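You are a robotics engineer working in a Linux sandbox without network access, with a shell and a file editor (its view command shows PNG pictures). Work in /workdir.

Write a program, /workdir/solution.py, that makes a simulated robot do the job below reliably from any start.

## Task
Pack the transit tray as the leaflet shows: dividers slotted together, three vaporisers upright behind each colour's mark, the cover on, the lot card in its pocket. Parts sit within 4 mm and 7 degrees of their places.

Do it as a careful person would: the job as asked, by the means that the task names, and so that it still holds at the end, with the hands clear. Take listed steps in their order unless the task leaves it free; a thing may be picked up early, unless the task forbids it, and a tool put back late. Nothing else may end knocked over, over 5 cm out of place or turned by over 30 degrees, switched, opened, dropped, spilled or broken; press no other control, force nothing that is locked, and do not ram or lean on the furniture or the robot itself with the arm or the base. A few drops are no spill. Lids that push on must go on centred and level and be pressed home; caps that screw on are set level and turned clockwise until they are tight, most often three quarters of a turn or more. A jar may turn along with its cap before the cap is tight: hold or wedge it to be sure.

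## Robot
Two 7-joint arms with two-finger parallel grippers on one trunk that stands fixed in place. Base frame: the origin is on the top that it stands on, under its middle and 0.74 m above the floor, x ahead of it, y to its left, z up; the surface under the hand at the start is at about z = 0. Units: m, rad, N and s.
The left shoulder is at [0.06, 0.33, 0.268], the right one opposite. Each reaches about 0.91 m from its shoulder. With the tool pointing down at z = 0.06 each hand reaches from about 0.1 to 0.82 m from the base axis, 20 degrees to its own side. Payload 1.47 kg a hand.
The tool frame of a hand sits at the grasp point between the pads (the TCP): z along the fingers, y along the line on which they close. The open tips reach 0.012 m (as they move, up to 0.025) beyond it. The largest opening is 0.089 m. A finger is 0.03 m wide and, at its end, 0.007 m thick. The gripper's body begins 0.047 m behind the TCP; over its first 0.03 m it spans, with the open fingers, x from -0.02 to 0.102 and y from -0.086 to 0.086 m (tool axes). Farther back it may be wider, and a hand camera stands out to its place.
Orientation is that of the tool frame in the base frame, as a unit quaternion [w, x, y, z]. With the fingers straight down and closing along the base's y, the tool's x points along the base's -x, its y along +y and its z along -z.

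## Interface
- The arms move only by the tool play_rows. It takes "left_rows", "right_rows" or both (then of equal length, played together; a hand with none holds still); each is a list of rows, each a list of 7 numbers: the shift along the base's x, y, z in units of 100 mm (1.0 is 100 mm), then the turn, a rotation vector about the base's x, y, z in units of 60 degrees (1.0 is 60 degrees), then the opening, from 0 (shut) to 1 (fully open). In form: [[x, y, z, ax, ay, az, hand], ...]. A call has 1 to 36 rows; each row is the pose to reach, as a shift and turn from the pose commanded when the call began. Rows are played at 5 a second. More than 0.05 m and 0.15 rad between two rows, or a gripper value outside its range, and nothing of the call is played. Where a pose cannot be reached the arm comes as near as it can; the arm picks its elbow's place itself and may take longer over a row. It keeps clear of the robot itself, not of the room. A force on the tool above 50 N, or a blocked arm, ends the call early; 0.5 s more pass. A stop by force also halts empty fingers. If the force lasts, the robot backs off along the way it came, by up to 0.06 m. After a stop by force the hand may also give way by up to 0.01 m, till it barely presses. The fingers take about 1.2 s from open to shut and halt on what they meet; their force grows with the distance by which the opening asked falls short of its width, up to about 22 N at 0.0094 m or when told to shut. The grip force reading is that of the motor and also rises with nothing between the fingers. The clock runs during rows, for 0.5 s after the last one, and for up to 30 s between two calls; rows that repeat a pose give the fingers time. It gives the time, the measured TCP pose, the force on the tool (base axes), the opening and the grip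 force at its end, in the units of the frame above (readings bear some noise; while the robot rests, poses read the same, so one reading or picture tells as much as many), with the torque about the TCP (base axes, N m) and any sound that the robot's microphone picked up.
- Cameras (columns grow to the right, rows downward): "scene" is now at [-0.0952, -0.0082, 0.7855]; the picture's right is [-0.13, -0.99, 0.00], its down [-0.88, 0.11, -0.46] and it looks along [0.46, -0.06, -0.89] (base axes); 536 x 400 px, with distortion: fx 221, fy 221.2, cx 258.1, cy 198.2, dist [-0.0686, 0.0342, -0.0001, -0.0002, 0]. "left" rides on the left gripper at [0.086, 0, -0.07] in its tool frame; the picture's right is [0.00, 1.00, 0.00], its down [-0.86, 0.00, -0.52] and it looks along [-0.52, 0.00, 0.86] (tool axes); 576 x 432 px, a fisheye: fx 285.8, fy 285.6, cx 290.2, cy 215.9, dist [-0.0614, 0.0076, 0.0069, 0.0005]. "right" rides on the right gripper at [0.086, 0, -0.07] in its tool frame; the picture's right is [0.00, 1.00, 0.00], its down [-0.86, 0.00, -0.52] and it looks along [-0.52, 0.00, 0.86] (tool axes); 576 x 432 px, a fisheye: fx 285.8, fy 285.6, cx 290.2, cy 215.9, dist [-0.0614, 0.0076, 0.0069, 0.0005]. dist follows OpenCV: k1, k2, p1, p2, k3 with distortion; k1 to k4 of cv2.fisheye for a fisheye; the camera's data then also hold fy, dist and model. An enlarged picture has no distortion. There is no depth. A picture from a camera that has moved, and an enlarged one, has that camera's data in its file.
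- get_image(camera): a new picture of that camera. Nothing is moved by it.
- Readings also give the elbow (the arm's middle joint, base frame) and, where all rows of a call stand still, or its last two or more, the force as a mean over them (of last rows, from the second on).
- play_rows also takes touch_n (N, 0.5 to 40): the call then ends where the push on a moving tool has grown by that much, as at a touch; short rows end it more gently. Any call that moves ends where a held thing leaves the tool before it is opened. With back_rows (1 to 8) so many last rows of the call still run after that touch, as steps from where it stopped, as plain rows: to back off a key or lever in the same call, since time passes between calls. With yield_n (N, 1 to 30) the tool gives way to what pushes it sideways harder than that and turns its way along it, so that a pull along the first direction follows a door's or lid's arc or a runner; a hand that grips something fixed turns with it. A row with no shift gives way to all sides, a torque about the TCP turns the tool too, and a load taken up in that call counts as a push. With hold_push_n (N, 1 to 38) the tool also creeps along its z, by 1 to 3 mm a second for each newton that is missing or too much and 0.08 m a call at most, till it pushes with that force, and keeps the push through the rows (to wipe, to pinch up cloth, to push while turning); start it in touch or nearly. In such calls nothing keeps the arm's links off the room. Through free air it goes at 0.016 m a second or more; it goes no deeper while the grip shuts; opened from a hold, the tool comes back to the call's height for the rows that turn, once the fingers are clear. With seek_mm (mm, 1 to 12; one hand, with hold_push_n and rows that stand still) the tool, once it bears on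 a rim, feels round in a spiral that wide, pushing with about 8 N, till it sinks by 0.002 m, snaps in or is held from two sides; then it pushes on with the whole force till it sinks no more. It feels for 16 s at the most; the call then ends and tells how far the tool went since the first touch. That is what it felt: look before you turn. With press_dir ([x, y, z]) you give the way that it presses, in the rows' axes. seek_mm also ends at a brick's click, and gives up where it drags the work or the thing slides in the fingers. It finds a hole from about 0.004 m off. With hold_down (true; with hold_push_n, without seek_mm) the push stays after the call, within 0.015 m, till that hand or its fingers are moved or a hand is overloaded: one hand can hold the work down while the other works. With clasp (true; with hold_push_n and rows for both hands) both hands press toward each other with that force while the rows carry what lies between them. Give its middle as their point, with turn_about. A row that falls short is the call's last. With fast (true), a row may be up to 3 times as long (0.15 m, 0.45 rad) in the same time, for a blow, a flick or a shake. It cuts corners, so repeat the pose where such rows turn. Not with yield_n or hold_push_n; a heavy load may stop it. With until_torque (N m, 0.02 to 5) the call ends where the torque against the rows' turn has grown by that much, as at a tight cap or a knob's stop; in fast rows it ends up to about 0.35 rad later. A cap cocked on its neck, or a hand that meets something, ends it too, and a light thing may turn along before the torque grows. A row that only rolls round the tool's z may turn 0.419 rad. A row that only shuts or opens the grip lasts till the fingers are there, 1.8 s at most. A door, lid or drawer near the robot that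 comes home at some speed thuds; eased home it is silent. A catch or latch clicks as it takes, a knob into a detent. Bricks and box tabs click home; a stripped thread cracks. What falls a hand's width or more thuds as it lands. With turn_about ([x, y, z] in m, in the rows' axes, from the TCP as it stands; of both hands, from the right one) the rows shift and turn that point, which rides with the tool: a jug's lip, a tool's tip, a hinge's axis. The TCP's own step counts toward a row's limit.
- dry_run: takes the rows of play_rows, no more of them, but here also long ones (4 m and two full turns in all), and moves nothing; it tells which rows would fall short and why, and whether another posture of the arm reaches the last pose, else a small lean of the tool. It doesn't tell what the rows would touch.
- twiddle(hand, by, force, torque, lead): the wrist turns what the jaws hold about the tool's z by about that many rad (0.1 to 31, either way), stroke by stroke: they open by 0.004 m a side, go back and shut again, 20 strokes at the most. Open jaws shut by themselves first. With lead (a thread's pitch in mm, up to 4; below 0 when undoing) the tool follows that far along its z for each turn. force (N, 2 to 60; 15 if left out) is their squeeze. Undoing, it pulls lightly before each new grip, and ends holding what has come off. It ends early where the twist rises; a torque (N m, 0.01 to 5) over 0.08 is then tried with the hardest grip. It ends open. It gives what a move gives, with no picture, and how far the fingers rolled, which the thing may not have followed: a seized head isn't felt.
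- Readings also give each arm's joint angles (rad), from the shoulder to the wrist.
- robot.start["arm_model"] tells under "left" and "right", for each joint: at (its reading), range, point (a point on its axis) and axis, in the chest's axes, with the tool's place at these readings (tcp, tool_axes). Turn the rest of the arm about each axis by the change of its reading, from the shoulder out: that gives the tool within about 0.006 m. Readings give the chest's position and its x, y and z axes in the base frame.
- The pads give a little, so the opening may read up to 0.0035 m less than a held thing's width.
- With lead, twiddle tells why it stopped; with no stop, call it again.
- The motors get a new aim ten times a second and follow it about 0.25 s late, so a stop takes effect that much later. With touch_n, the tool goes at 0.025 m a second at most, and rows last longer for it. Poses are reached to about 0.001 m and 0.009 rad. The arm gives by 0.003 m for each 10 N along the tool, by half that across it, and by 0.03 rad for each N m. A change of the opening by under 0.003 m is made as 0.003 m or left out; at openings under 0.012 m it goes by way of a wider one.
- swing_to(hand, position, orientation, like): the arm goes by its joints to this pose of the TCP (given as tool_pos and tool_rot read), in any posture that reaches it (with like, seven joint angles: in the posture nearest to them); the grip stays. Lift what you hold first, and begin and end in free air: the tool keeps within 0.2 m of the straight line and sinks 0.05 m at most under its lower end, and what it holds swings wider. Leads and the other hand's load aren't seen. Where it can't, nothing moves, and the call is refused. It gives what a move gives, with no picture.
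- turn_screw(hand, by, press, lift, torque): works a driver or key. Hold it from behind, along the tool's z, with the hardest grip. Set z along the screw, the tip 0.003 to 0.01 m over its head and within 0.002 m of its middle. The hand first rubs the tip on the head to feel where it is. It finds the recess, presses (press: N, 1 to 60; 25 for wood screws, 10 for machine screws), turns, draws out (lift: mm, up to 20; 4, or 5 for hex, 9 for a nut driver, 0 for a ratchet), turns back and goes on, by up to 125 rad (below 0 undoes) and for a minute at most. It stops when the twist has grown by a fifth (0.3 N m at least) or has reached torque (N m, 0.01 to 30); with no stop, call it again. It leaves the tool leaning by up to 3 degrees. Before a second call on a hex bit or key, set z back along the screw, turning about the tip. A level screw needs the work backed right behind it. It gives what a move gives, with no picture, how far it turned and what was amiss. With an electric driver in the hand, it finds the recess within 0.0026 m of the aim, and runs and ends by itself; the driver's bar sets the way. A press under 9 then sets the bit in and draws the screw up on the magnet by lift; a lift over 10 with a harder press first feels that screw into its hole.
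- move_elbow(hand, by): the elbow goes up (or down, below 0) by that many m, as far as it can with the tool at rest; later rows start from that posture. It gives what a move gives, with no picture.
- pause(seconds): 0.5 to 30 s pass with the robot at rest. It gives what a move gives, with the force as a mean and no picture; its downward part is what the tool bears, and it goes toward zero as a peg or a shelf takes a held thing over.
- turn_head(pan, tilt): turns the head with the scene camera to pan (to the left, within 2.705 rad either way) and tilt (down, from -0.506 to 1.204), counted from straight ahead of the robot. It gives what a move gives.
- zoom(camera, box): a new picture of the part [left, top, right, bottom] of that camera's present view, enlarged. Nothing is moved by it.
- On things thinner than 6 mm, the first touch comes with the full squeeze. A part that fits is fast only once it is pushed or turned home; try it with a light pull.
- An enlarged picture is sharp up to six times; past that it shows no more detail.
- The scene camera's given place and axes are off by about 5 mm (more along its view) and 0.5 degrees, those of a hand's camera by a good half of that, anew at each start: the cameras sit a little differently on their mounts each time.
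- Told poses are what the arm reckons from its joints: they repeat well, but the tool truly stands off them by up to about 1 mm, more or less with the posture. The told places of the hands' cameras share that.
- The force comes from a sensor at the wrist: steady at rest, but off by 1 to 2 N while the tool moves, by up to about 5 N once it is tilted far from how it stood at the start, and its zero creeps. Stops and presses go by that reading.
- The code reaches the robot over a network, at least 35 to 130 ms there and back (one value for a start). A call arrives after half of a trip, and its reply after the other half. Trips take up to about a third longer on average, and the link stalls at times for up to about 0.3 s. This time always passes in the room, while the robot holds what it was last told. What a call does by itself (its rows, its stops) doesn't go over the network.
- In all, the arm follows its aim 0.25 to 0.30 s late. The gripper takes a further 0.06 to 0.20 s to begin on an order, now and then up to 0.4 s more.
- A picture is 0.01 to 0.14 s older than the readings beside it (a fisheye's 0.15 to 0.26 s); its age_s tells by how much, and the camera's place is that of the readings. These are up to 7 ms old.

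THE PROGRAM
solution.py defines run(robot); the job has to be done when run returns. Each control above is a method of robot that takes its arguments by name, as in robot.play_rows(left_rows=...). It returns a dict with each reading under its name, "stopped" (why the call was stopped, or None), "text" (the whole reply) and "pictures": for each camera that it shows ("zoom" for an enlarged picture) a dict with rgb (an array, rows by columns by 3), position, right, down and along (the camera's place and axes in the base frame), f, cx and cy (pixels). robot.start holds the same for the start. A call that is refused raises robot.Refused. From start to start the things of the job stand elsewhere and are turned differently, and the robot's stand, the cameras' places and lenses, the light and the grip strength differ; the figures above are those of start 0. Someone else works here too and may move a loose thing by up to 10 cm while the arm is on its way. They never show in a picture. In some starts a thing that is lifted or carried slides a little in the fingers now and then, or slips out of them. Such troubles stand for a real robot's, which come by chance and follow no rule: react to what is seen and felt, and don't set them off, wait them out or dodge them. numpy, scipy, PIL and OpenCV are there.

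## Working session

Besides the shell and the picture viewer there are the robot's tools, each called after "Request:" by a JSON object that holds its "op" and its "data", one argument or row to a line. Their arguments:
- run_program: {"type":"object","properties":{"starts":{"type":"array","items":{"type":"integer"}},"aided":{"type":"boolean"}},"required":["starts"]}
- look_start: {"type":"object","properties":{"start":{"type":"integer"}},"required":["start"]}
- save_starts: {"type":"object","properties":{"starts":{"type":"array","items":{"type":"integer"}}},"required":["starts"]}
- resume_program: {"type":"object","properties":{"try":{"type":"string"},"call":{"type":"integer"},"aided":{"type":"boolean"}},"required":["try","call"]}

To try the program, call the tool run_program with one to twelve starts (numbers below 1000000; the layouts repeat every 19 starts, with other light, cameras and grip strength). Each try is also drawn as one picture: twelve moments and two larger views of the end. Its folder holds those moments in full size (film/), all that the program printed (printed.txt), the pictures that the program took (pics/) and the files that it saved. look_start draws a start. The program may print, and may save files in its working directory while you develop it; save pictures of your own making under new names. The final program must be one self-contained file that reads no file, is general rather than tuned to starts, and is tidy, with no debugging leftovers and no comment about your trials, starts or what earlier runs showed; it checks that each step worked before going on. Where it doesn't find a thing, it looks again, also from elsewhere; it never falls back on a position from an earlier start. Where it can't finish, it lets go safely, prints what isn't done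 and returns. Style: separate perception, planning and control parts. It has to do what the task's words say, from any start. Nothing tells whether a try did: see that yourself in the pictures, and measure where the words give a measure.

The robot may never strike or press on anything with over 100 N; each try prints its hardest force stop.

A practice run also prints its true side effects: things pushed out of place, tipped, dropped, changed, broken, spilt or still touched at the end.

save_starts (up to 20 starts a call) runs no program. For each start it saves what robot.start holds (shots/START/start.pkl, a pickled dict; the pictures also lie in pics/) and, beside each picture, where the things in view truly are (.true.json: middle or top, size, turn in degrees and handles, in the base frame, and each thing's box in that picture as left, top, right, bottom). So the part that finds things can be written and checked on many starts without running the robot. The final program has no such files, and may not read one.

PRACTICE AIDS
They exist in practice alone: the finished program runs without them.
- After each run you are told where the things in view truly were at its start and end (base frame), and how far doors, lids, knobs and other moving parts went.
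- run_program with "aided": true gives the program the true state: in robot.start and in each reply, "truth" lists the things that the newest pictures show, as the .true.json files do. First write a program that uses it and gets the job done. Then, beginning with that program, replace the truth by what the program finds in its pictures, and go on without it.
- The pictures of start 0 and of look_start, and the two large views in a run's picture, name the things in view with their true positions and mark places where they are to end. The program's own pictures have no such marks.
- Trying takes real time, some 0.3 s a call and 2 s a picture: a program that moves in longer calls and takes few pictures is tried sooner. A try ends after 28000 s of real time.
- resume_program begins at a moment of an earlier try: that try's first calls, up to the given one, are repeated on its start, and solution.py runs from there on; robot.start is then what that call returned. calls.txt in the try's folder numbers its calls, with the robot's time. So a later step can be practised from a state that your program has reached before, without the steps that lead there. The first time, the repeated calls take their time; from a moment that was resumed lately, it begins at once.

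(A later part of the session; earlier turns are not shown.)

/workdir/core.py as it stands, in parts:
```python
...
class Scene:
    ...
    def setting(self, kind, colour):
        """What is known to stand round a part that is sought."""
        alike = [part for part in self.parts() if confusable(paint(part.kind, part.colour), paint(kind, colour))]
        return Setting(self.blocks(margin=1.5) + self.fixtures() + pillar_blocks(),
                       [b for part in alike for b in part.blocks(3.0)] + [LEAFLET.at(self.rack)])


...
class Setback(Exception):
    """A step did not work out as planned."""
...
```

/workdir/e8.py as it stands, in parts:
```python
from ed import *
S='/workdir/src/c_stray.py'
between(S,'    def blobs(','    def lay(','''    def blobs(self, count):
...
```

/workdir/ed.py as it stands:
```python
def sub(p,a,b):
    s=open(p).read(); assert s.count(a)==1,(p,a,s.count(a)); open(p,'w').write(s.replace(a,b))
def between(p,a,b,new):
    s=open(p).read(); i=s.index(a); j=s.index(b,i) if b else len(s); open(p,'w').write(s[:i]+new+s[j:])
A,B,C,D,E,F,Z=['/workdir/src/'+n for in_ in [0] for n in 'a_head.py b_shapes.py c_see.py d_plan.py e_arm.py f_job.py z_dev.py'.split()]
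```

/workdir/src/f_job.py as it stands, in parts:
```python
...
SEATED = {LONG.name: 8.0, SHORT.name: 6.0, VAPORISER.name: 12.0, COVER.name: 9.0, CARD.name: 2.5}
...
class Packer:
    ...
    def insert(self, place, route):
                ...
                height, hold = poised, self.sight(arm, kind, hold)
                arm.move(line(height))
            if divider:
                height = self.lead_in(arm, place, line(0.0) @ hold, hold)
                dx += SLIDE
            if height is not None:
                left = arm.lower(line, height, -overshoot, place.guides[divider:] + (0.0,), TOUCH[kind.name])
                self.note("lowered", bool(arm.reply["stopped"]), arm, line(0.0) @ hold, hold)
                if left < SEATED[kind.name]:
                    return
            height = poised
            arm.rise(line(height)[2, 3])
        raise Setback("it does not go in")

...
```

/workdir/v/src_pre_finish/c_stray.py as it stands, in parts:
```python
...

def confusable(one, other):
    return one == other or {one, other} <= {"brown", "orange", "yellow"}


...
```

View /workdir/v/m.jpg

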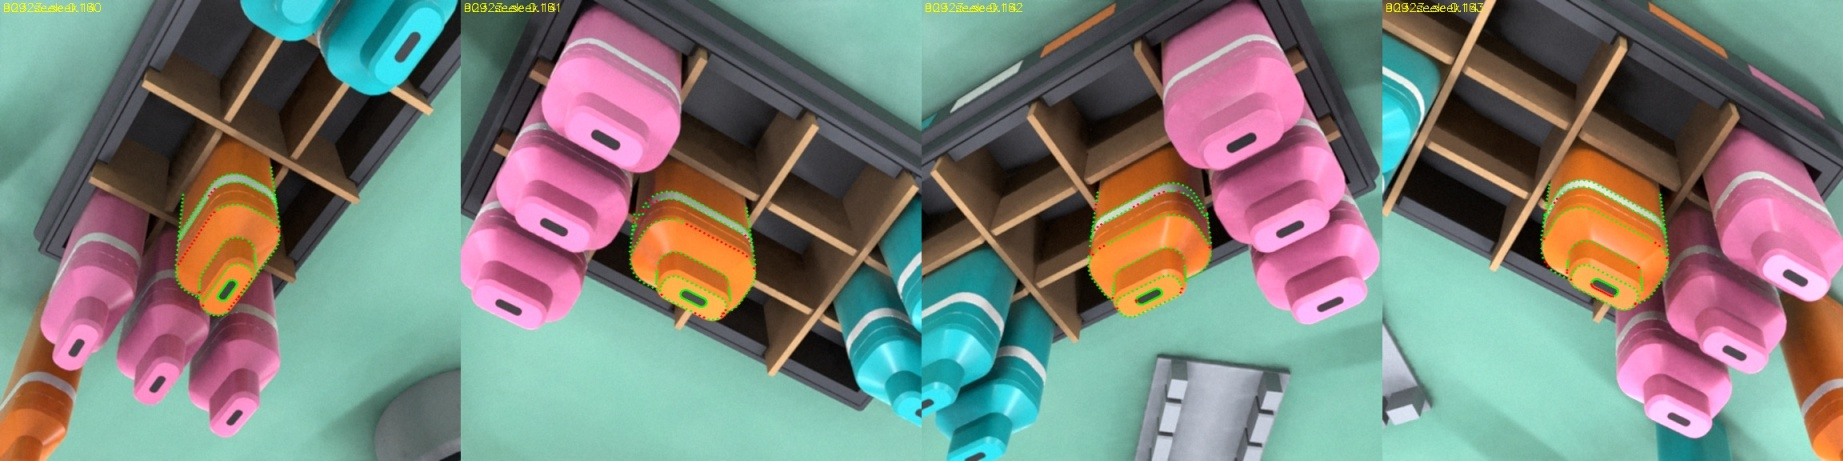

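```bash
cd /workdir && cat > e1.py <<'EOF'
from ed import *
S='/workdir/src/c_stray.py'
sub(S,'''def confusable(one, other):
    return one == other or {one, other} <= {"brown", "orange", "yellow"}''','''def passes_for(colour, sought):
    return colour == sought or (sought == "brown" and colour in ("orange", "yellow"))''')
sub(D,"confusable(paint","passes_for(paint")
sub(F,'''                if left < SEATED[kind.name]:
                    return
''','''                if left < SEATED[kind.name]:
                    return
                if left > poised - 5.0:
                    raise Setback("something is in its way")
''')
EOF
python3 e1.py; for r in 1 4 15; do echo "== $r"; grep "^\[" runs/027_start$r/log.txt | awk '/verdict/{c++} c>=1' | grep -E "survey|seek|SETBACK|examine|pressed|refused|=====" | sed -n '1,13p' | cut -c1-175; done
```

```text
== 1
[ 724 1274.5] SETBACK it is not seen in its place
[ 752 1309.9] survey 8 tray [ 226.3  -46.4 -101.5] l(450,-70) c(215,-42)
[ 752 1309.9] ===== cover
[ 752 1309.9] SETBACK no arm can take it to its place
[ 779 1346.4] survey 8 tray [ 226.3  -46.4 -101.5] l(450,-70) c(212,-45)
[ 779 1346.4] ===== cover
[ 779 1346.4] SETBACK no arm can take it to its place
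[ 806 1383.1] survey 8 tray [ 226.3  -46.4 -101.5] l(450,-70) c(215,-45)
[ 806 1383.1] ===== cover
[ 806 1383.1] SETBACK no arm can take it to its place
[ 833 1419.2] survey 8 tray [ 226.3  -46.4 -101.5] l(450,-70) c(215,-42)
[ 833 1419.2] ===== cover
[ 833 1419.2] SETBACK no arm can take it to its place
== 4
[ 698 1177.5] SETBACK it is not seen in its place
[ 726 1210.8] survey 8 tray [232.  -37.2 -93.7] l(472,-45) c(220,-40)
[ 726 1210.8] ===== cover
[ 726 1210.8] SETBACK no arm can take it to its place
[ 753 1244.2] survey 8 tray [ 225.  -627.5  -92. ] l(472,-45) c(220,-32)
[ 753 1244.2] ===== cover
[ 760 1258.6] examine  cover [217.2 -35.2  86.2] moved [-2.8 -2.7 -1.8] q 0.29
[ 760 1258.6] SETBACK it is not where it was
[ 788 1291.5] survey 8 tray [ 402.5 -635.    92. ] l(472,-45)
[ 808 1326.1] seek  cover 4 mid [ 373.  -648.5   35.2] z [-0.01, -0.04, 1.0] from guess 58 mm 3 deg q 0.00
[ 832 1357.2] seek  cover 4 mid [ 306.1 -847.2  -24.8] z [-0.01, 0.01, 1.0] from guess 71 mm 100 deg q 0.00
[ 857 1389.4] seek  cover 4 mid [ 257.3 -398.5  -25.5] z [0.0, -0.02, 1.0] from guess 68 mm 97 deg q 0.00
[ 877 1415.5] seek  cover 4 mid [ 391.6 -701.7   25.6] z [0.02, -0.03, 1.0] from guess 161 mm 147 deg q 0.00
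== 15
[ 858 1545.2] SETBACK it is not seen in its place
[ 886 1580.1] survey 8 tray [-10.  -62.5  76. ] l(485,-214) c(240,-295)
[ 886 1580.1] ===== cover
[ 891 1595.1] refused right 2.8 cost 8.5 w 16.0 grasp [ 240. -295. -104.] tilt 0 right hand would fall short: row 10, 11, 12, 13 (row 10: the arm would meet the robot's body; 
[ 892 1595.1] refused right 2.8 cost 8.5 w 16.0 grasp [ 240. -295. -104.] tilt 0 right hand would fall short: row 7, 8, 9 (row 7: the arm would meet the robot's body; short by
[ 900 1607.2] examine  cover [ 251.1 -291.4   73.8] moved [11.1  3.6 -2.2] q 0.30
[ 900 1607.2] SETBACK it is not where it was
[ 928 1642.4] survey 8 tray [307.5 565.  -88. ] l(485,-214)
[ 947 1675.4] seek  cover 4 mid [328.6 542.   35.1] z [0.01, -0.0, 1.0] from guess 57 mm 89 deg q 0.09
[ 971 1706.0] seek  cover 4 mid [356.3 537.8   9.5] z [-0.02, -0.0, 1.0] from guess 86 mm 124 deg q 0.03
[ 996 1737.4] seek  cover 4 mid [490.  635.8 -20.1] z [0.03, 0.0, 1.0] from guess 123 mm 173 deg q 0.00
[1021 1768.7] seek  cover 4 mid [490.4 610.6  53.8] z [-0.01, 0.03, 1.0] from guess 77 mm 167 deg q 0.00
[1021 1768.7] ===== cover
```

```bash
cd /workdir && echo == 6; grep "^\[" runs/027_start6/log.txt | awk '/DROPPED white/{c++} c>=1' | grep -vE "route|gripped|examine|sight|lowered|confirm" | head -24 | cut -c1-200; echo == 13;  grep "^\[" runs/027_start13/log.txt | awk '/DROPPED lot/{c++} c>=1' | grep -vE "route|gripped|examine|sight|lowered|confirm" | head -18 | cut -c1-200
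```

```text
== 6
[ 595 1031.9] DROPPED white vaporiser at [ 291.6 -241.7  155. ]
[ 595 1031.9] SETBACK practice drop
[ 623 1063.5] survey 8 tray [ 260.4 -258.6  -92.2] l(475,-272) c(282,-488) w(437,-170) w(216,-119) t(313,26) t(270,-95) t(194,75)
[ 624 1084.1] seek white vaporiser 0 mid [ 120.  -309.4   64.6] z [0.01, 0.15, -0.99] from guess 0 mm 0 deg q 0.00
[ 649 1116.8] seek white vaporiser 4 mid [563.3 -44.   62.9] z [-0.54, -0.06, -0.84] from guess 10 mm 147 deg q 0.22
[ 655 1133.7] STOP play_rows stopped in row 5 (left hand): the force on the tool passed its limit at 50 N (the readings are from after the stop); the commanded pose is now the measured one
[ 655 1133.7] SETBACK the left arm was held up: stopped in row 5 (left hand): the force on the tool passed its limit at 50 N (the readings are from after the stop); the commanded pose is now the measu
[ 683 1165.4] survey 8 tray [ 260.4 -258.6  -92.2] l(475,-272) c(282,-488) w(437,-170) w(215,-119) t(313,27) t(270,-94) t(195,76)
[ 685 1192.4] seek white vaporiser 0 mid [ 121.7 -303.3   93.1] z [-0.06, -0.12, 0.99] from guess 0 mm 0 deg q 0.00
[ 709 1222.2] seek white vaporiser 4 mid [587.6 -63.6  24.4] z [-0.82, 0.37, -0.43] from guess 56 mm 87 deg q 0.13
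[ 735 1261.0] seek white vaporiser 4 mid [526.8 250.4  44.9] z [0.1, 0.64, -0.76] from guess 91 mm 128 deg q 0.22
[ 756 1292.1] seek white vaporiser 4 mid [ 630.7 -680.   102.3] z [0.2, -0.0, -0.98] from guess 102 mm 95 deg q 0.03
[ 756 1292.1] ===== white vaporiser
[ 776 1332.0] ===== white vaporiser
[ 797 1368.5] ===== white vaporiser
[ 818 1407.9] ===== white vaporiser
[ 839 1447.3] ===== white vaporiser
[ 860 1486.0] ===== white vaporiser
[ 860 1486.0] SETBACK it can't be found
[ 888 1520.0] survey 8 tray [ 260.9 -257.5  -92.1] l(475,-272) c(282,-488)
[ 913 1569.1] seek white vaporiser 4 mid [ 168.  -330.6   10.8] z [-0.53, 0.85, 0.01] from guess 10 mm 13 deg q 0.66 ('TRUE', [-0.0, -1.4, 1.2], 'tilt', 90, 'vs 89')
[ 913 1569.1] ===== white vaporiser
[ 913 1569.1] stray white vaporiser 0 inf inf
[ 913 1569.1] SETBACK no arm can get at it where it lies
== 13
[1249 2266.3] DROPPED lot card at [ 333.8 -328.8  152.5]
[1249 2266.3] SETBACK practice drop
[1277 2302.9] survey 8 tray [310.  562.5 -92. ] 
[1279 2314.8] seek  lot card 0 mid [306.4 459.1  29.5] z [0.0, 0.0, 1.0] from guess 0 mm 0 deg q 0.00
[1279 2314.8] ===== lot card
[1279 2314.8] SETBACK it can't be found
[1306 2347.0] survey 8 tray [310.  562.5 -92. ] 
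[1308 2360.0] seek  lot card 0 mid [357.1 588.7  75.8] z [-0.48, -0.77, -0.42] from guess 0 mm 0 deg q 0.00
[1309 2361.8] seek  lot card 0 mid [357.6 602.8  55.7] z [0.47, 0.76, 0.45] from guess 0 mm 0 deg q 0.00
[1310 2363.6] seek  lot card 0 mid [306.4 459.1  29.5] z [0.0, 0.0, 1.0] from guess 0 mm 0 deg q 0.00
[1310 2363.6] ===== lot card
[1310 2363.6] SETBACK it can't be found
[1337 2396.0] survey 8 tray [-10. -70.  72.] l(358,-305)
[1337 2396.0] ===== lot card
[1342 2408.1] DRY ['right_rows'] right hand would fall short: row 10 (row 10: the arm would meet the robot's body; short by 0.068 m and 0.0 rad; no clear posture reaches the last pose from here)
[1342 2408.1] refused right 0.0 cost 7.6 w 2.4 grasp [ 357.5 -305.   132. ] tilt 0 right hand would fall short: row 10 (row 10: the arm would meet the robot's body; short by 0.068 m and 0.0 rad; no cl
[1347 2416.4] DRY ['right_rows'] right hand would fall short: row 10 (row 10: the arm would meet the robot's body; short by 0.068 m and 0.0 rad; no clear posture reaches the last pose from here)
[1347 2416.4] refused right 0.0 cost 7.6 w 2.4 grasp [ 357.5 -305.   -48. ] tilt 0 right hand would fall short: row 10 (row 10: the arm would meet the robot's body; short by 0.068 m and 0.0 rad; no cl
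```

```bash
cd /workdir; wc -l src/*.py; cat build.sh; cat src/a_head.py src/b_shapes.py
```

```text
   133 src/a_head.py
   256 src/b_shapes.py
   473 src/c_see.py
   174 src/c_stray.py
   365 src/d_plan.py
   197 src/d_rescue.py
   171 src/e_arm.py
   535 src/f_job.py
   133 src/z_dev.py
  2437 total
#!/bin/bash
cd /workdir && cat src/[a-y]_*.py src/z_dev.py > solution.py && python3 -c "import ast;ast.parse(open('solution.py').read())" && wc -l solution.py
"""Packs the transit tray: dividers, vaporisers, cover and lot card.

Lengths are in millimetres and angles in radians; poses are 4 x 4 matrices in
the robot's base frame. The frame of a part sits in the middle of its
underside, with x along its long side and z up. The frame of the tray has x
towards the card pocket; its colour marks are on the -y wall.
"""
import itertools
from collections import namedtuple
from dataclasses import dataclass

import cv2
import numpy as np
from scipy.ndimage import map_coordinates
from scipy.optimize import least_squares
from scipy.spatial.transform import Rotation


# =============================================================================
# Geometry
# =============================================================================

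def shift(x=0.0, y=0.0, z=0.0):
    pose = np.eye(4)
    pose[:3, 3] = x, y, z
    return pose


def turn(x=0.0, y=0.0, z=0.0):
    """The pose that turns by a rotation vector."""
    pose = np.eye(4)
    pose[:3, :3] = cv2.Rodrigues(np.array([x, y, z], float))[0]
    return pose


def nudge(twist):
    """The pose for a shift (three numbers) and a rotation vector (three more)."""
    return shift(*twist[:3]) @ turn(*twist[3:])


def on_table(x, y, yaw, z=0.0):
    return shift(x, y, z) @ turn(z=yaw)


def inverse(pose):
    return np.linalg.inv(pose)


def moved(pose, points):
    return np.asarray(points, float) @ pose[:3, :3].T + pose[:3, 3]


def heading(pose):
    return np.arctan2(pose[1, 0], pose[0, 0])


def wrap(angle):
    return (angle + np.pi) % (2 * np.pi) - np.pi


def rotation_between(start, end):
    """The rotation vector, in base axes, that turns one pose into another."""
    return Rotation.from_matrix(end[:3, :3] @ start[:3, :3].T).as_rotvec()


def distance(a, b):
    return np.linalg.norm(a[:3, 3] - b[:3, 3])


def ramp(value, low, high):
    return np.clip((value - low) / (high - low), 0.0, 1.0)


def around(reach, step):
    """Evenly spaced values from -reach to reach."""
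    return np.arange(-int(reach / step), int(reach / step) + 1) * step


class Box(namedtuple("Box", "pose low high")):
    """A solid block between two corners in the frame of a pose."""

    def at(self, pose):
        return Box(pose @ self.pose, self.low, self.high)

    def lattice(self, count=2):
        axes = [np.linspace(a, b, count) for a, b in zip(self.low, self.high)]
        return moved(self.pose, list(itertools.product(*axes)))

    def gap(self, points):
        """The distance of each point from the block, negative inside it."""
        local = moved(inverse(self.pose), points)
        beyond = np.maximum(self.low - local, local - self.high)
        return np.linalg.norm(np.maximum(beyond, 0), axis=1) + np.minimum(beyond.max(1), 0)

    def entry(self, eye, points):
        """How far along the way from the eye to each point the block begins; inf off its side."""
        back = inverse(self.pose)
        start = moved(back, eye)
        ray = moved(back, points) - start
        ray[ray == 0] = 1e-9
        first, second = (self.low - start) / ray, (self.high - start) / ray
        enter, leave = np.minimum(first, second).max(1), np.maximum(first, second).min(1)
        return np.where((enter < leave) & (leave > 0), enter, np.inf)


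def block(x, y, z):
    """A Box from three ranges; a single number stands for a range about zero."""
    ranges = np.array([(-r, r) if np.isscalar(r) else r for r in (x, y, z)], float)
    return Box(np.eye(4), ranges[:, 0], ranges[:, 1])


def hidden(points, eye, boxes):
    out = np.zeros(len(points), bool)
    for box in boxes:
        out |= box.entry(eye, points) < 1
    return out


def separation(some, others):
    """The least gap between two sets of blocks, negative where they overlap."""
    def measures(boxes):
        return (np.array([moved(b.pose, (b.low + b.high) / 2) for b in boxes]),
                np.array([b.pose[:3, :3].T for b in boxes]), np.array([(b.high - b.low) / 2 for b in boxes]))

    if not some or not others:
        return np.inf
    (p, u, a), (q, v, b) = measures(some), measures(others)
    u, v = np.broadcast_arrays(u[:, None], v[None])
    crossed = np.cross(u[:, :, :, None], v[:, :, None]).reshape(len(p), len(q), 9, 3)
    ways = np.concatenate([u, v, crossed / np.maximum(np.linalg.norm(crossed, axis=-1), 1e-3)[..., None]], 2)
    gaps = (abs(ways @ (p[:, None] - q[None])[..., None]) - abs(ways @ u.swapaxes(2, 3)) @ a[:, None, :, None]
            - abs(ways @ v.swapaxes(2, 3)) @ b[None, :, :, None])[..., 0]
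    return np.where(np.linalg.norm(ways, axis=-1) > 0.99, gaps, -np.inf).max(2).min()
# =============================================================================
# The things of the job and the hand
# =============================================================================

PITCH_X, PITCH_Y = 42.6, 28.6           # of the tray's cells
FLOOR, LEDGE, RIM = 3.5, 23.4, 37.8     # heights of the tray
GROOVE_TOP = 35.0                       # where the grooves' mouths narrow to their width
POCKET_X, POCKET_TOP = 103.5, 21.6
RACK_FLOOR, RACK_PITCH = 3.9, 24.0
COLOURS = ("pink", "orange", "white", "teal")

FINGERTIP = 24.7                        # beyond the TCP, at narrow openings
FULL_OPENING = 88.8
POINT_DOWN = turn(x=np.pi)              # tool z down, hand camera towards +x
CAMERA_MOUNT = shift(86.0, 0.0, -70.0) @ turn(y=-0.5439) @ turn(z=np.pi / 2)


class Shape:
    """The edges of a rigid thing as sample points, and the blocks that fill it."""

    def __init__(self):
        self.points, self.tangents, self.facing = (np.zeros((0, 3)) for _ in range(3))
        self.columns, self.solids = [], []

    def add(self, points, tangents, facing):
        self.points = np.vstack([self.points, points])
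        self.tangents = np.vstack([self.tangents, np.broadcast_to(tangents, points.shape)])
        self.facing = np.vstack([self.facing, np.broadcast_to(facing, points.shape)])

    def line(self, start, end, step=4.0, facing=(0, 0, 0)):
        """A straight edge; with facing, it shows only from that side."""
        start, span = np.array(start, float), np.subtract(end, start)
        count = max(1, round(np.linalg.norm(span) / step))
        self.add(start + np.outer((np.arange(count) + 0.5) / count, span),
                 span / np.linalg.norm(span), facing)

    def frame(self, x, y, z, corner, step=4.0):
        """The four straight sides of a level rectangle."""
        (x0, x1), (y0, y1) = x, y
        for side in (y0, y1):
            self.line((x0 + corner, side, z), (x1 - corner, side, z), step)
        for side in (x0, x1):
            self.line((side, y0 + corner, z), (side, y1 - corner, z), step / 2)

    def ring(self, a, b, radius, z, slope, step=1.5):
        """A level rounded rectangle under a face whose normal rises by slope."""
        points, normals = rounded_outline(a, b, radius, step)
        self.add(np.c_[points, np.full(len(points), z)],
                 np.c_[-normals[:, 1], normals[:, 0], np.zeros(len(points))],
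                 np.c_[normals * np.cos(slope), np.full(len(points), np.sin(slope))])

    def column(self, a, b, radius, z0, z1, step=2.0):
        """An upright rounded prism, whose outline depends on where it is seen from."""
        self.columns.append((rounded_outline(a, b, radius, 0.3)[0], np.arange(z0, z1, step)))

    def seen_from(self, eye):
        """The edge points that show from a place in the thing's frame, with tangents."""
        shows = ((eye - self.points) * self.facing).sum(1) >= 0
        points, tangents = [self.points[shows]], [self.tangents[shows]]
        for outline, heights in self.columns:
            ray = outline - eye[:2]
            bearing = np.arctan2(ray[:, 0] * eye[1] - ray[:, 1] * eye[0], -ray @ eye[:2])
            if np.ptp(bearing) < 2.0:
                for limb in outline[[bearing.argmin(), bearing.argmax()]]:
                    points.append(np.c_[np.tile(limb, (len(heights), 1)), heights])
                    tangents.append(np.tile([0.0, 0.0, 1.0], (len(heights), 1)))
        points, tangents = np.vstack(points), np.vstack(tangents)
        ray = eye - points
        ray /= np.linalg.norm(ray, axis=1, keepdims=True)
        shows = ~hidden(points + 0.3 * ray, eye, self.solids) & (abs((ray * tangents).sum(1)) < 0.97)
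        return points[shows], tangents[shows]


def rounded_outline(a, b, radius, step):
    """Points round a rounded rectangle and their outward normals."""
    points, normals = [], []
    for quarter, (sx, sy) in enumerate([(1, 1), (-1, 1), (-1, -1), (1, -1)]):
        centre = np.array([sx * (a - radius), sy * (b - radius)])
        count = max(1, round(radius * np.pi / 2 / step))
        for angle in (quarter + (np.arange(count) + 0.5) / count) * np.pi / 2:
            normals.append(np.array([np.cos(angle), np.sin(angle)]))
            points.append(centre + radius * normals[-1])
        angle = (quarter + 1) * np.pi / 2
        normal = np.array([np.cos(angle), np.sin(angle)])
        length = 2 * ((a, b)[quarter % 2] - radius)
        count = round(length / step)
        for along in (np.arange(count) + 0.5) * length / max(count, 1):
            normals.append(normal)
            points.append(centre + radius * normal + along * np.array([-normal[1], normal[0]]))
    return np.array(points), np.array(normals)


def between_notches(half_length, notches, half_width):
    """The stretches of an edge that its notches leave."""
    ends = [-half_length] + [n + s * half_width for n in notches for s in (-1, 1)] + [half_length]
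    return list(zip(ends[::2], ends[1::2]))


def tray_shape(dividers=()):
    """The tray, with the crests of the dividers in it, each given as a kind and a pose."""
    shape = Shape()
    for (kind, seat), side in itertools.product(dividers, (-1, 1)):
        for a, b in between_notches(kind.half[0], (-PITCH_X, 0.0, PITCH_X) if kind is LONG else (), 4.0):
            shape.line(*moved(seat, [(end, side * kind.half[1], kind.height + 0.1) for end in (a, b)]),
                       6.0 if kind is LONG else 3.0)
    x, y = 83.9, 41.6
    grooves_x, grooves_y = (-PITCH_X, 0.0, PITCH_X), (-PITCH_Y / 2, PITCH_Y / 2)
    for side in (-1, 1):
        for z in (RIM, FLOOR):
            for a, b in between_notches(x - 1.5, grooves_x, 5.0):
                shape.line((a, side * y, z), (b, side * y, z), 6.0)
            for a, b in between_notches(y - 1.5, grooves_y, 5.0):
                shape.line((side * x, a, z), (side * x, b, z), 3.0)
        for edge in (-1.7, 1.7):
            for groove in grooves_x:
                shape.line((groove + edge, side * y, 8), (groove + edge, side * y, 34), 6.0)
            for groove in grooves_y:
                shape.line((side * x, groove + edge, 8), (side * x, groove + edge, 34), 6.0)
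        for out, z, outside in ((7.0, RIM, 1), (8.1, RIM - 1.1, -1)):      # the rim's chamfer
            shape.line((-x, side * (y + out), z), (x, side * (y + out), z), 6.0, (0, side * outside, 0))
            shape.line((side * (x + out), -y, z), (side * (x + out), y, z), 3.0, (side * outside, 0, 0))
    for z in (0.0, LEDGE):
        shape.frame((-96.5, 96.5), (-54.2, 54.2), z, 6.0)
    for side in (-1, 1):
        shape.line((98, side * 36.2, POCKET_TOP), (108, side * 36.2, POCKET_TOP), 2.0)
    shape.line((110.8, -33, POCKET_TOP), (110.8, 33, POCKET_TOP), 2.0)
    shape.line((110.5, -33, 0), (110.5, 33, 0), 2.0)
    for side in (-1, 1):
        shape.solids += [
            block(sorted((side * (x + 0.3), side * 91.0)), 48.7, (-5, RIM - 0.3)),
            block(91.0, sorted((side * (y + 0.3), side * 48.7)), (-5, RIM - 0.3)),
            block(sorted((side * (x + 0.3), side * 96.2)), 53.9, (-5, LEDGE - 0.3)),
            block(96.2, sorted((side * (y + 0.3), side * 53.9)), (-5, LEDGE - 0.3))]
    shape.solids += [block(90.0, 50.0, (-5, FLOOR - 0.3)),
                     block((96.0, 110.2), 35.8, (-5, POCKET_TOP - 0.3))]
    return shape


def plate_shape(length, thickness, height, slots=(), slots_up=True):
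    shape = Shape()
    x, y = length / 2, thickness / 2
    upper, lower = (slots, ()) if slots_up else ((), slots)
    for side in (-1, 1):
        for a, b in between_notches(x - 1.0, upper, 4.0):
            shape.line((a, side * y, height), (b, side * y, height), 4.0)
        for a, b in between_notches(x - 2.0, lower, 4.0):
            shape.line((a, side * y, 0), (b, side * y, 0), 4.0, facing=(0, side, 0))
        shape.line((side * x, -0.7, height), (side * x, 0.7, height), 0.14)
        shape.line((side * x, -0.7, 0), (side * x, 0.7, 0), 0.2, facing=(side, 0, 0))
        for slot in upper:
            shape.line((slot + side * 3.2, -0.6, height), (slot + side * 3.2, 0.6, height), 0.3)
        for face in (-y, y):
            shape.line((side * x, face, 4), (side * x, face, height - 1), 3.0)
            for slot in slots:
                z0, z1 = (26, height - 3) if slots_up else (3, 20)
                shape.line((slot + side * 1.7, face, z0), (slot + side * 1.7, face, z1), 2.5, facing=(0, face, 0))
    shape.solids = [block(x - 0.1, y - 0.1, (0.1, height - 0.1))]
    return shape


def vaporiser_shape():
    shape = Shape()
    up = np.pi / 2
    shape.ring(4.05, 1.45, 1.44, 109.3, up, 0.6)        # the slot in the mouthpiece
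    shape.ring(10.0, 4.0, 3.5, 109.3, up)
    shape.ring(11.3, 5.3, 5.0, 96.9, 0.0)
    shape.ring(18.6, 11.8, 9.0, 91.2, 0.8)
    for z in (71.7, 77.0):                              # the band
        shape.ring(19.0, 12.0, 9.0, z, 0.0)
    shape.ring(19.0, 12.0, 9.0, 0.8, 0.0)
    shape.column(19.0, 12.0, 9.0, 6.0, 90.0, 3.0)
    shape.column(11.3, 5.3, 5.0, 99.0, 107.5, 1.5)
    shape.solids = [block(18.6, 5.0, (0.5, 90.5)), block(12.0, 11.6, (0.5, 90.5)),
                    block(16.1, 9.1, (0.5, 90.5)), block(9.5, 3.8, (90, 109.0))]
    return shape


def load_shape():
    """The mouthpieces of a full tray, which show through the cover when the tray does not."""
    shape, one = Shape(), Shape()
    one.ring(4.05, 1.45, 1.44, FLOOR + 109.3, np.pi / 2, 1.0)
    for column, row in itertools.product((-1.5, -0.5, 0.5, 1.5), (-1, 0, 1)):
        shape.add(one.points + (column * PITCH_X, row * PITCH_Y, 0), one.tangents, one.facing)
    return shape


def cover_shape():
    shape = Shape()
    shape.frame((-95.5, 95.5), (-53.2, 53.2), 95.7, 5.0)
    for side in (-1, 1):
        shape.line((-90, side * 53.2, 0), (90, side * 53.2, 0), facing=(0, side, 0))
        shape.line((side * 95.5, -48, 0), (side * 95.5, 48, 0), facing=(side, 0, 0))
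    shape.ring(28.0, 8.0, 6.2, 119.2, np.pi / 2, 3.0)   # the handle
    shape.ring(28.0, 8.0, 6.2, 99.0, 0.0, 3.0)
    shape.column(28.0, 8.0, 6.2, 101.0, 117.0)
    shape.solids = [block(26.0, 6.0, (99.0, 119.0))]
    return shape


# half: half the size along x and y; grip_z: the height of the fingertips on
# the part; width: its thickness there.
Kind = namedtuple("Kind", "name shape half height grip_z width")
LONG = Kind("long divider", plate_shape(175.8, 2.6, 46.0, (-PITCH_X, 0.0, PITCH_X)),
            (87.9, 1.3), 46.0, 20.0, 2.6)
SHORT = Kind("short divider", plate_shape(91.2, 2.6, 46.0, (-PITCH_Y / 2, PITCH_Y / 2), False),
             (45.6, 1.3), 46.0, 29.0, 2.6)
CARD = Kind("lot card", plate_shape(60.0, 2.4, 52.0), (30.0, 1.2), 52.0, 45.0, 2.4)
VAPORISER = Kind("vaporiser", vaporiser_shape(), (19.0, 12.0), 109.3, 99.0, 10.6)
COVER = Kind("cover", cover_shape(), (95.5, 53.2), 119.2, 103.0, 16.0)
TRAY, LOAD = tray_shape(), load_shape()
TRAY_BLOCK = block((-97, 111), 55, (0, 50))
RACK_BLOCKS = [block(x, (-15, 135), (0, z)) for x, z in ((34, RACK_FLOOR), ((-28, -20), 18), ((20, 28), 18))]
LEAFLET = block(165, (0, 80), (0, 300)).at(shift(y=150) @ turn(x=-0.52))    # leans back behind the rack
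BENCH = block(2000, 2000, (-100, 0))
RACK_ORDER = (LONG, LONG, SHORT, SHORT, SHORT, CARD)


def slot(rack, index):
    return rack @ shift(0, index * RACK_PITCH, RACK_FLOOR)


def bulk(kind, margin=0.0):
    """Blocks that enclose a part."""
    x, y = kind.half[0] + margin, kind.half[1] + margin
    if kind is VAPORISER:
        return [block(x, y, (0, 94.0 + margin)), block(11.3 + margin, 5.3 + margin, (90, 109.3 + margin))]
    if kind is COVER:
        return [block(x, y, (0, 99.0 + margin)), block(28 + margin, 8 + margin, (90, 119.2 + margin))]
    return [block(x, y, (0, kind.height))]


def middle_of(kind, pose):
    return moved(pose, (0, 0, kind.height / 2))


def fingertip(opening):
    """How far the fingers, which swing on links, reach beyond the TCP."""
    return FINGERTIP - 54.7 + np.sqrt(54.7 ** 2 - max(0.0, opening / 2 - 9.4) ** 2)


def hand_blocks(opening):
    """Blocks that enclose the fingers, their links and the palm, in the tool frame."""
    gap, tip = opening / 2, fingertip(opening)
    blocks = [block(24.0, 52.0, (-77, -46))]
    for side in (-1, 1):
        blocks += [block(16.5, sorted((side * gap, side * (gap + 7))), (tip - 43, tip + 0.7)),
                   block(11.0, sorted((side * gap, side * (gap + 13.5))), (tip - 43, tip - 7)),
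                   block(11.0, sorted((side * (gap - 1), side * (gap + 20))), (-50, tip - 41)),
                   block(11.0, sorted((side * gap, side * (gap + 50))), (-75, tip - 52))]
    return blocks


WRIST_BLOCKS = [block(40.0, 54.0, (-210, -77)), block((68, 112), 20.0, (-110, -62)),
                block((-59, -30), 22.0, (-123, -78))]
```

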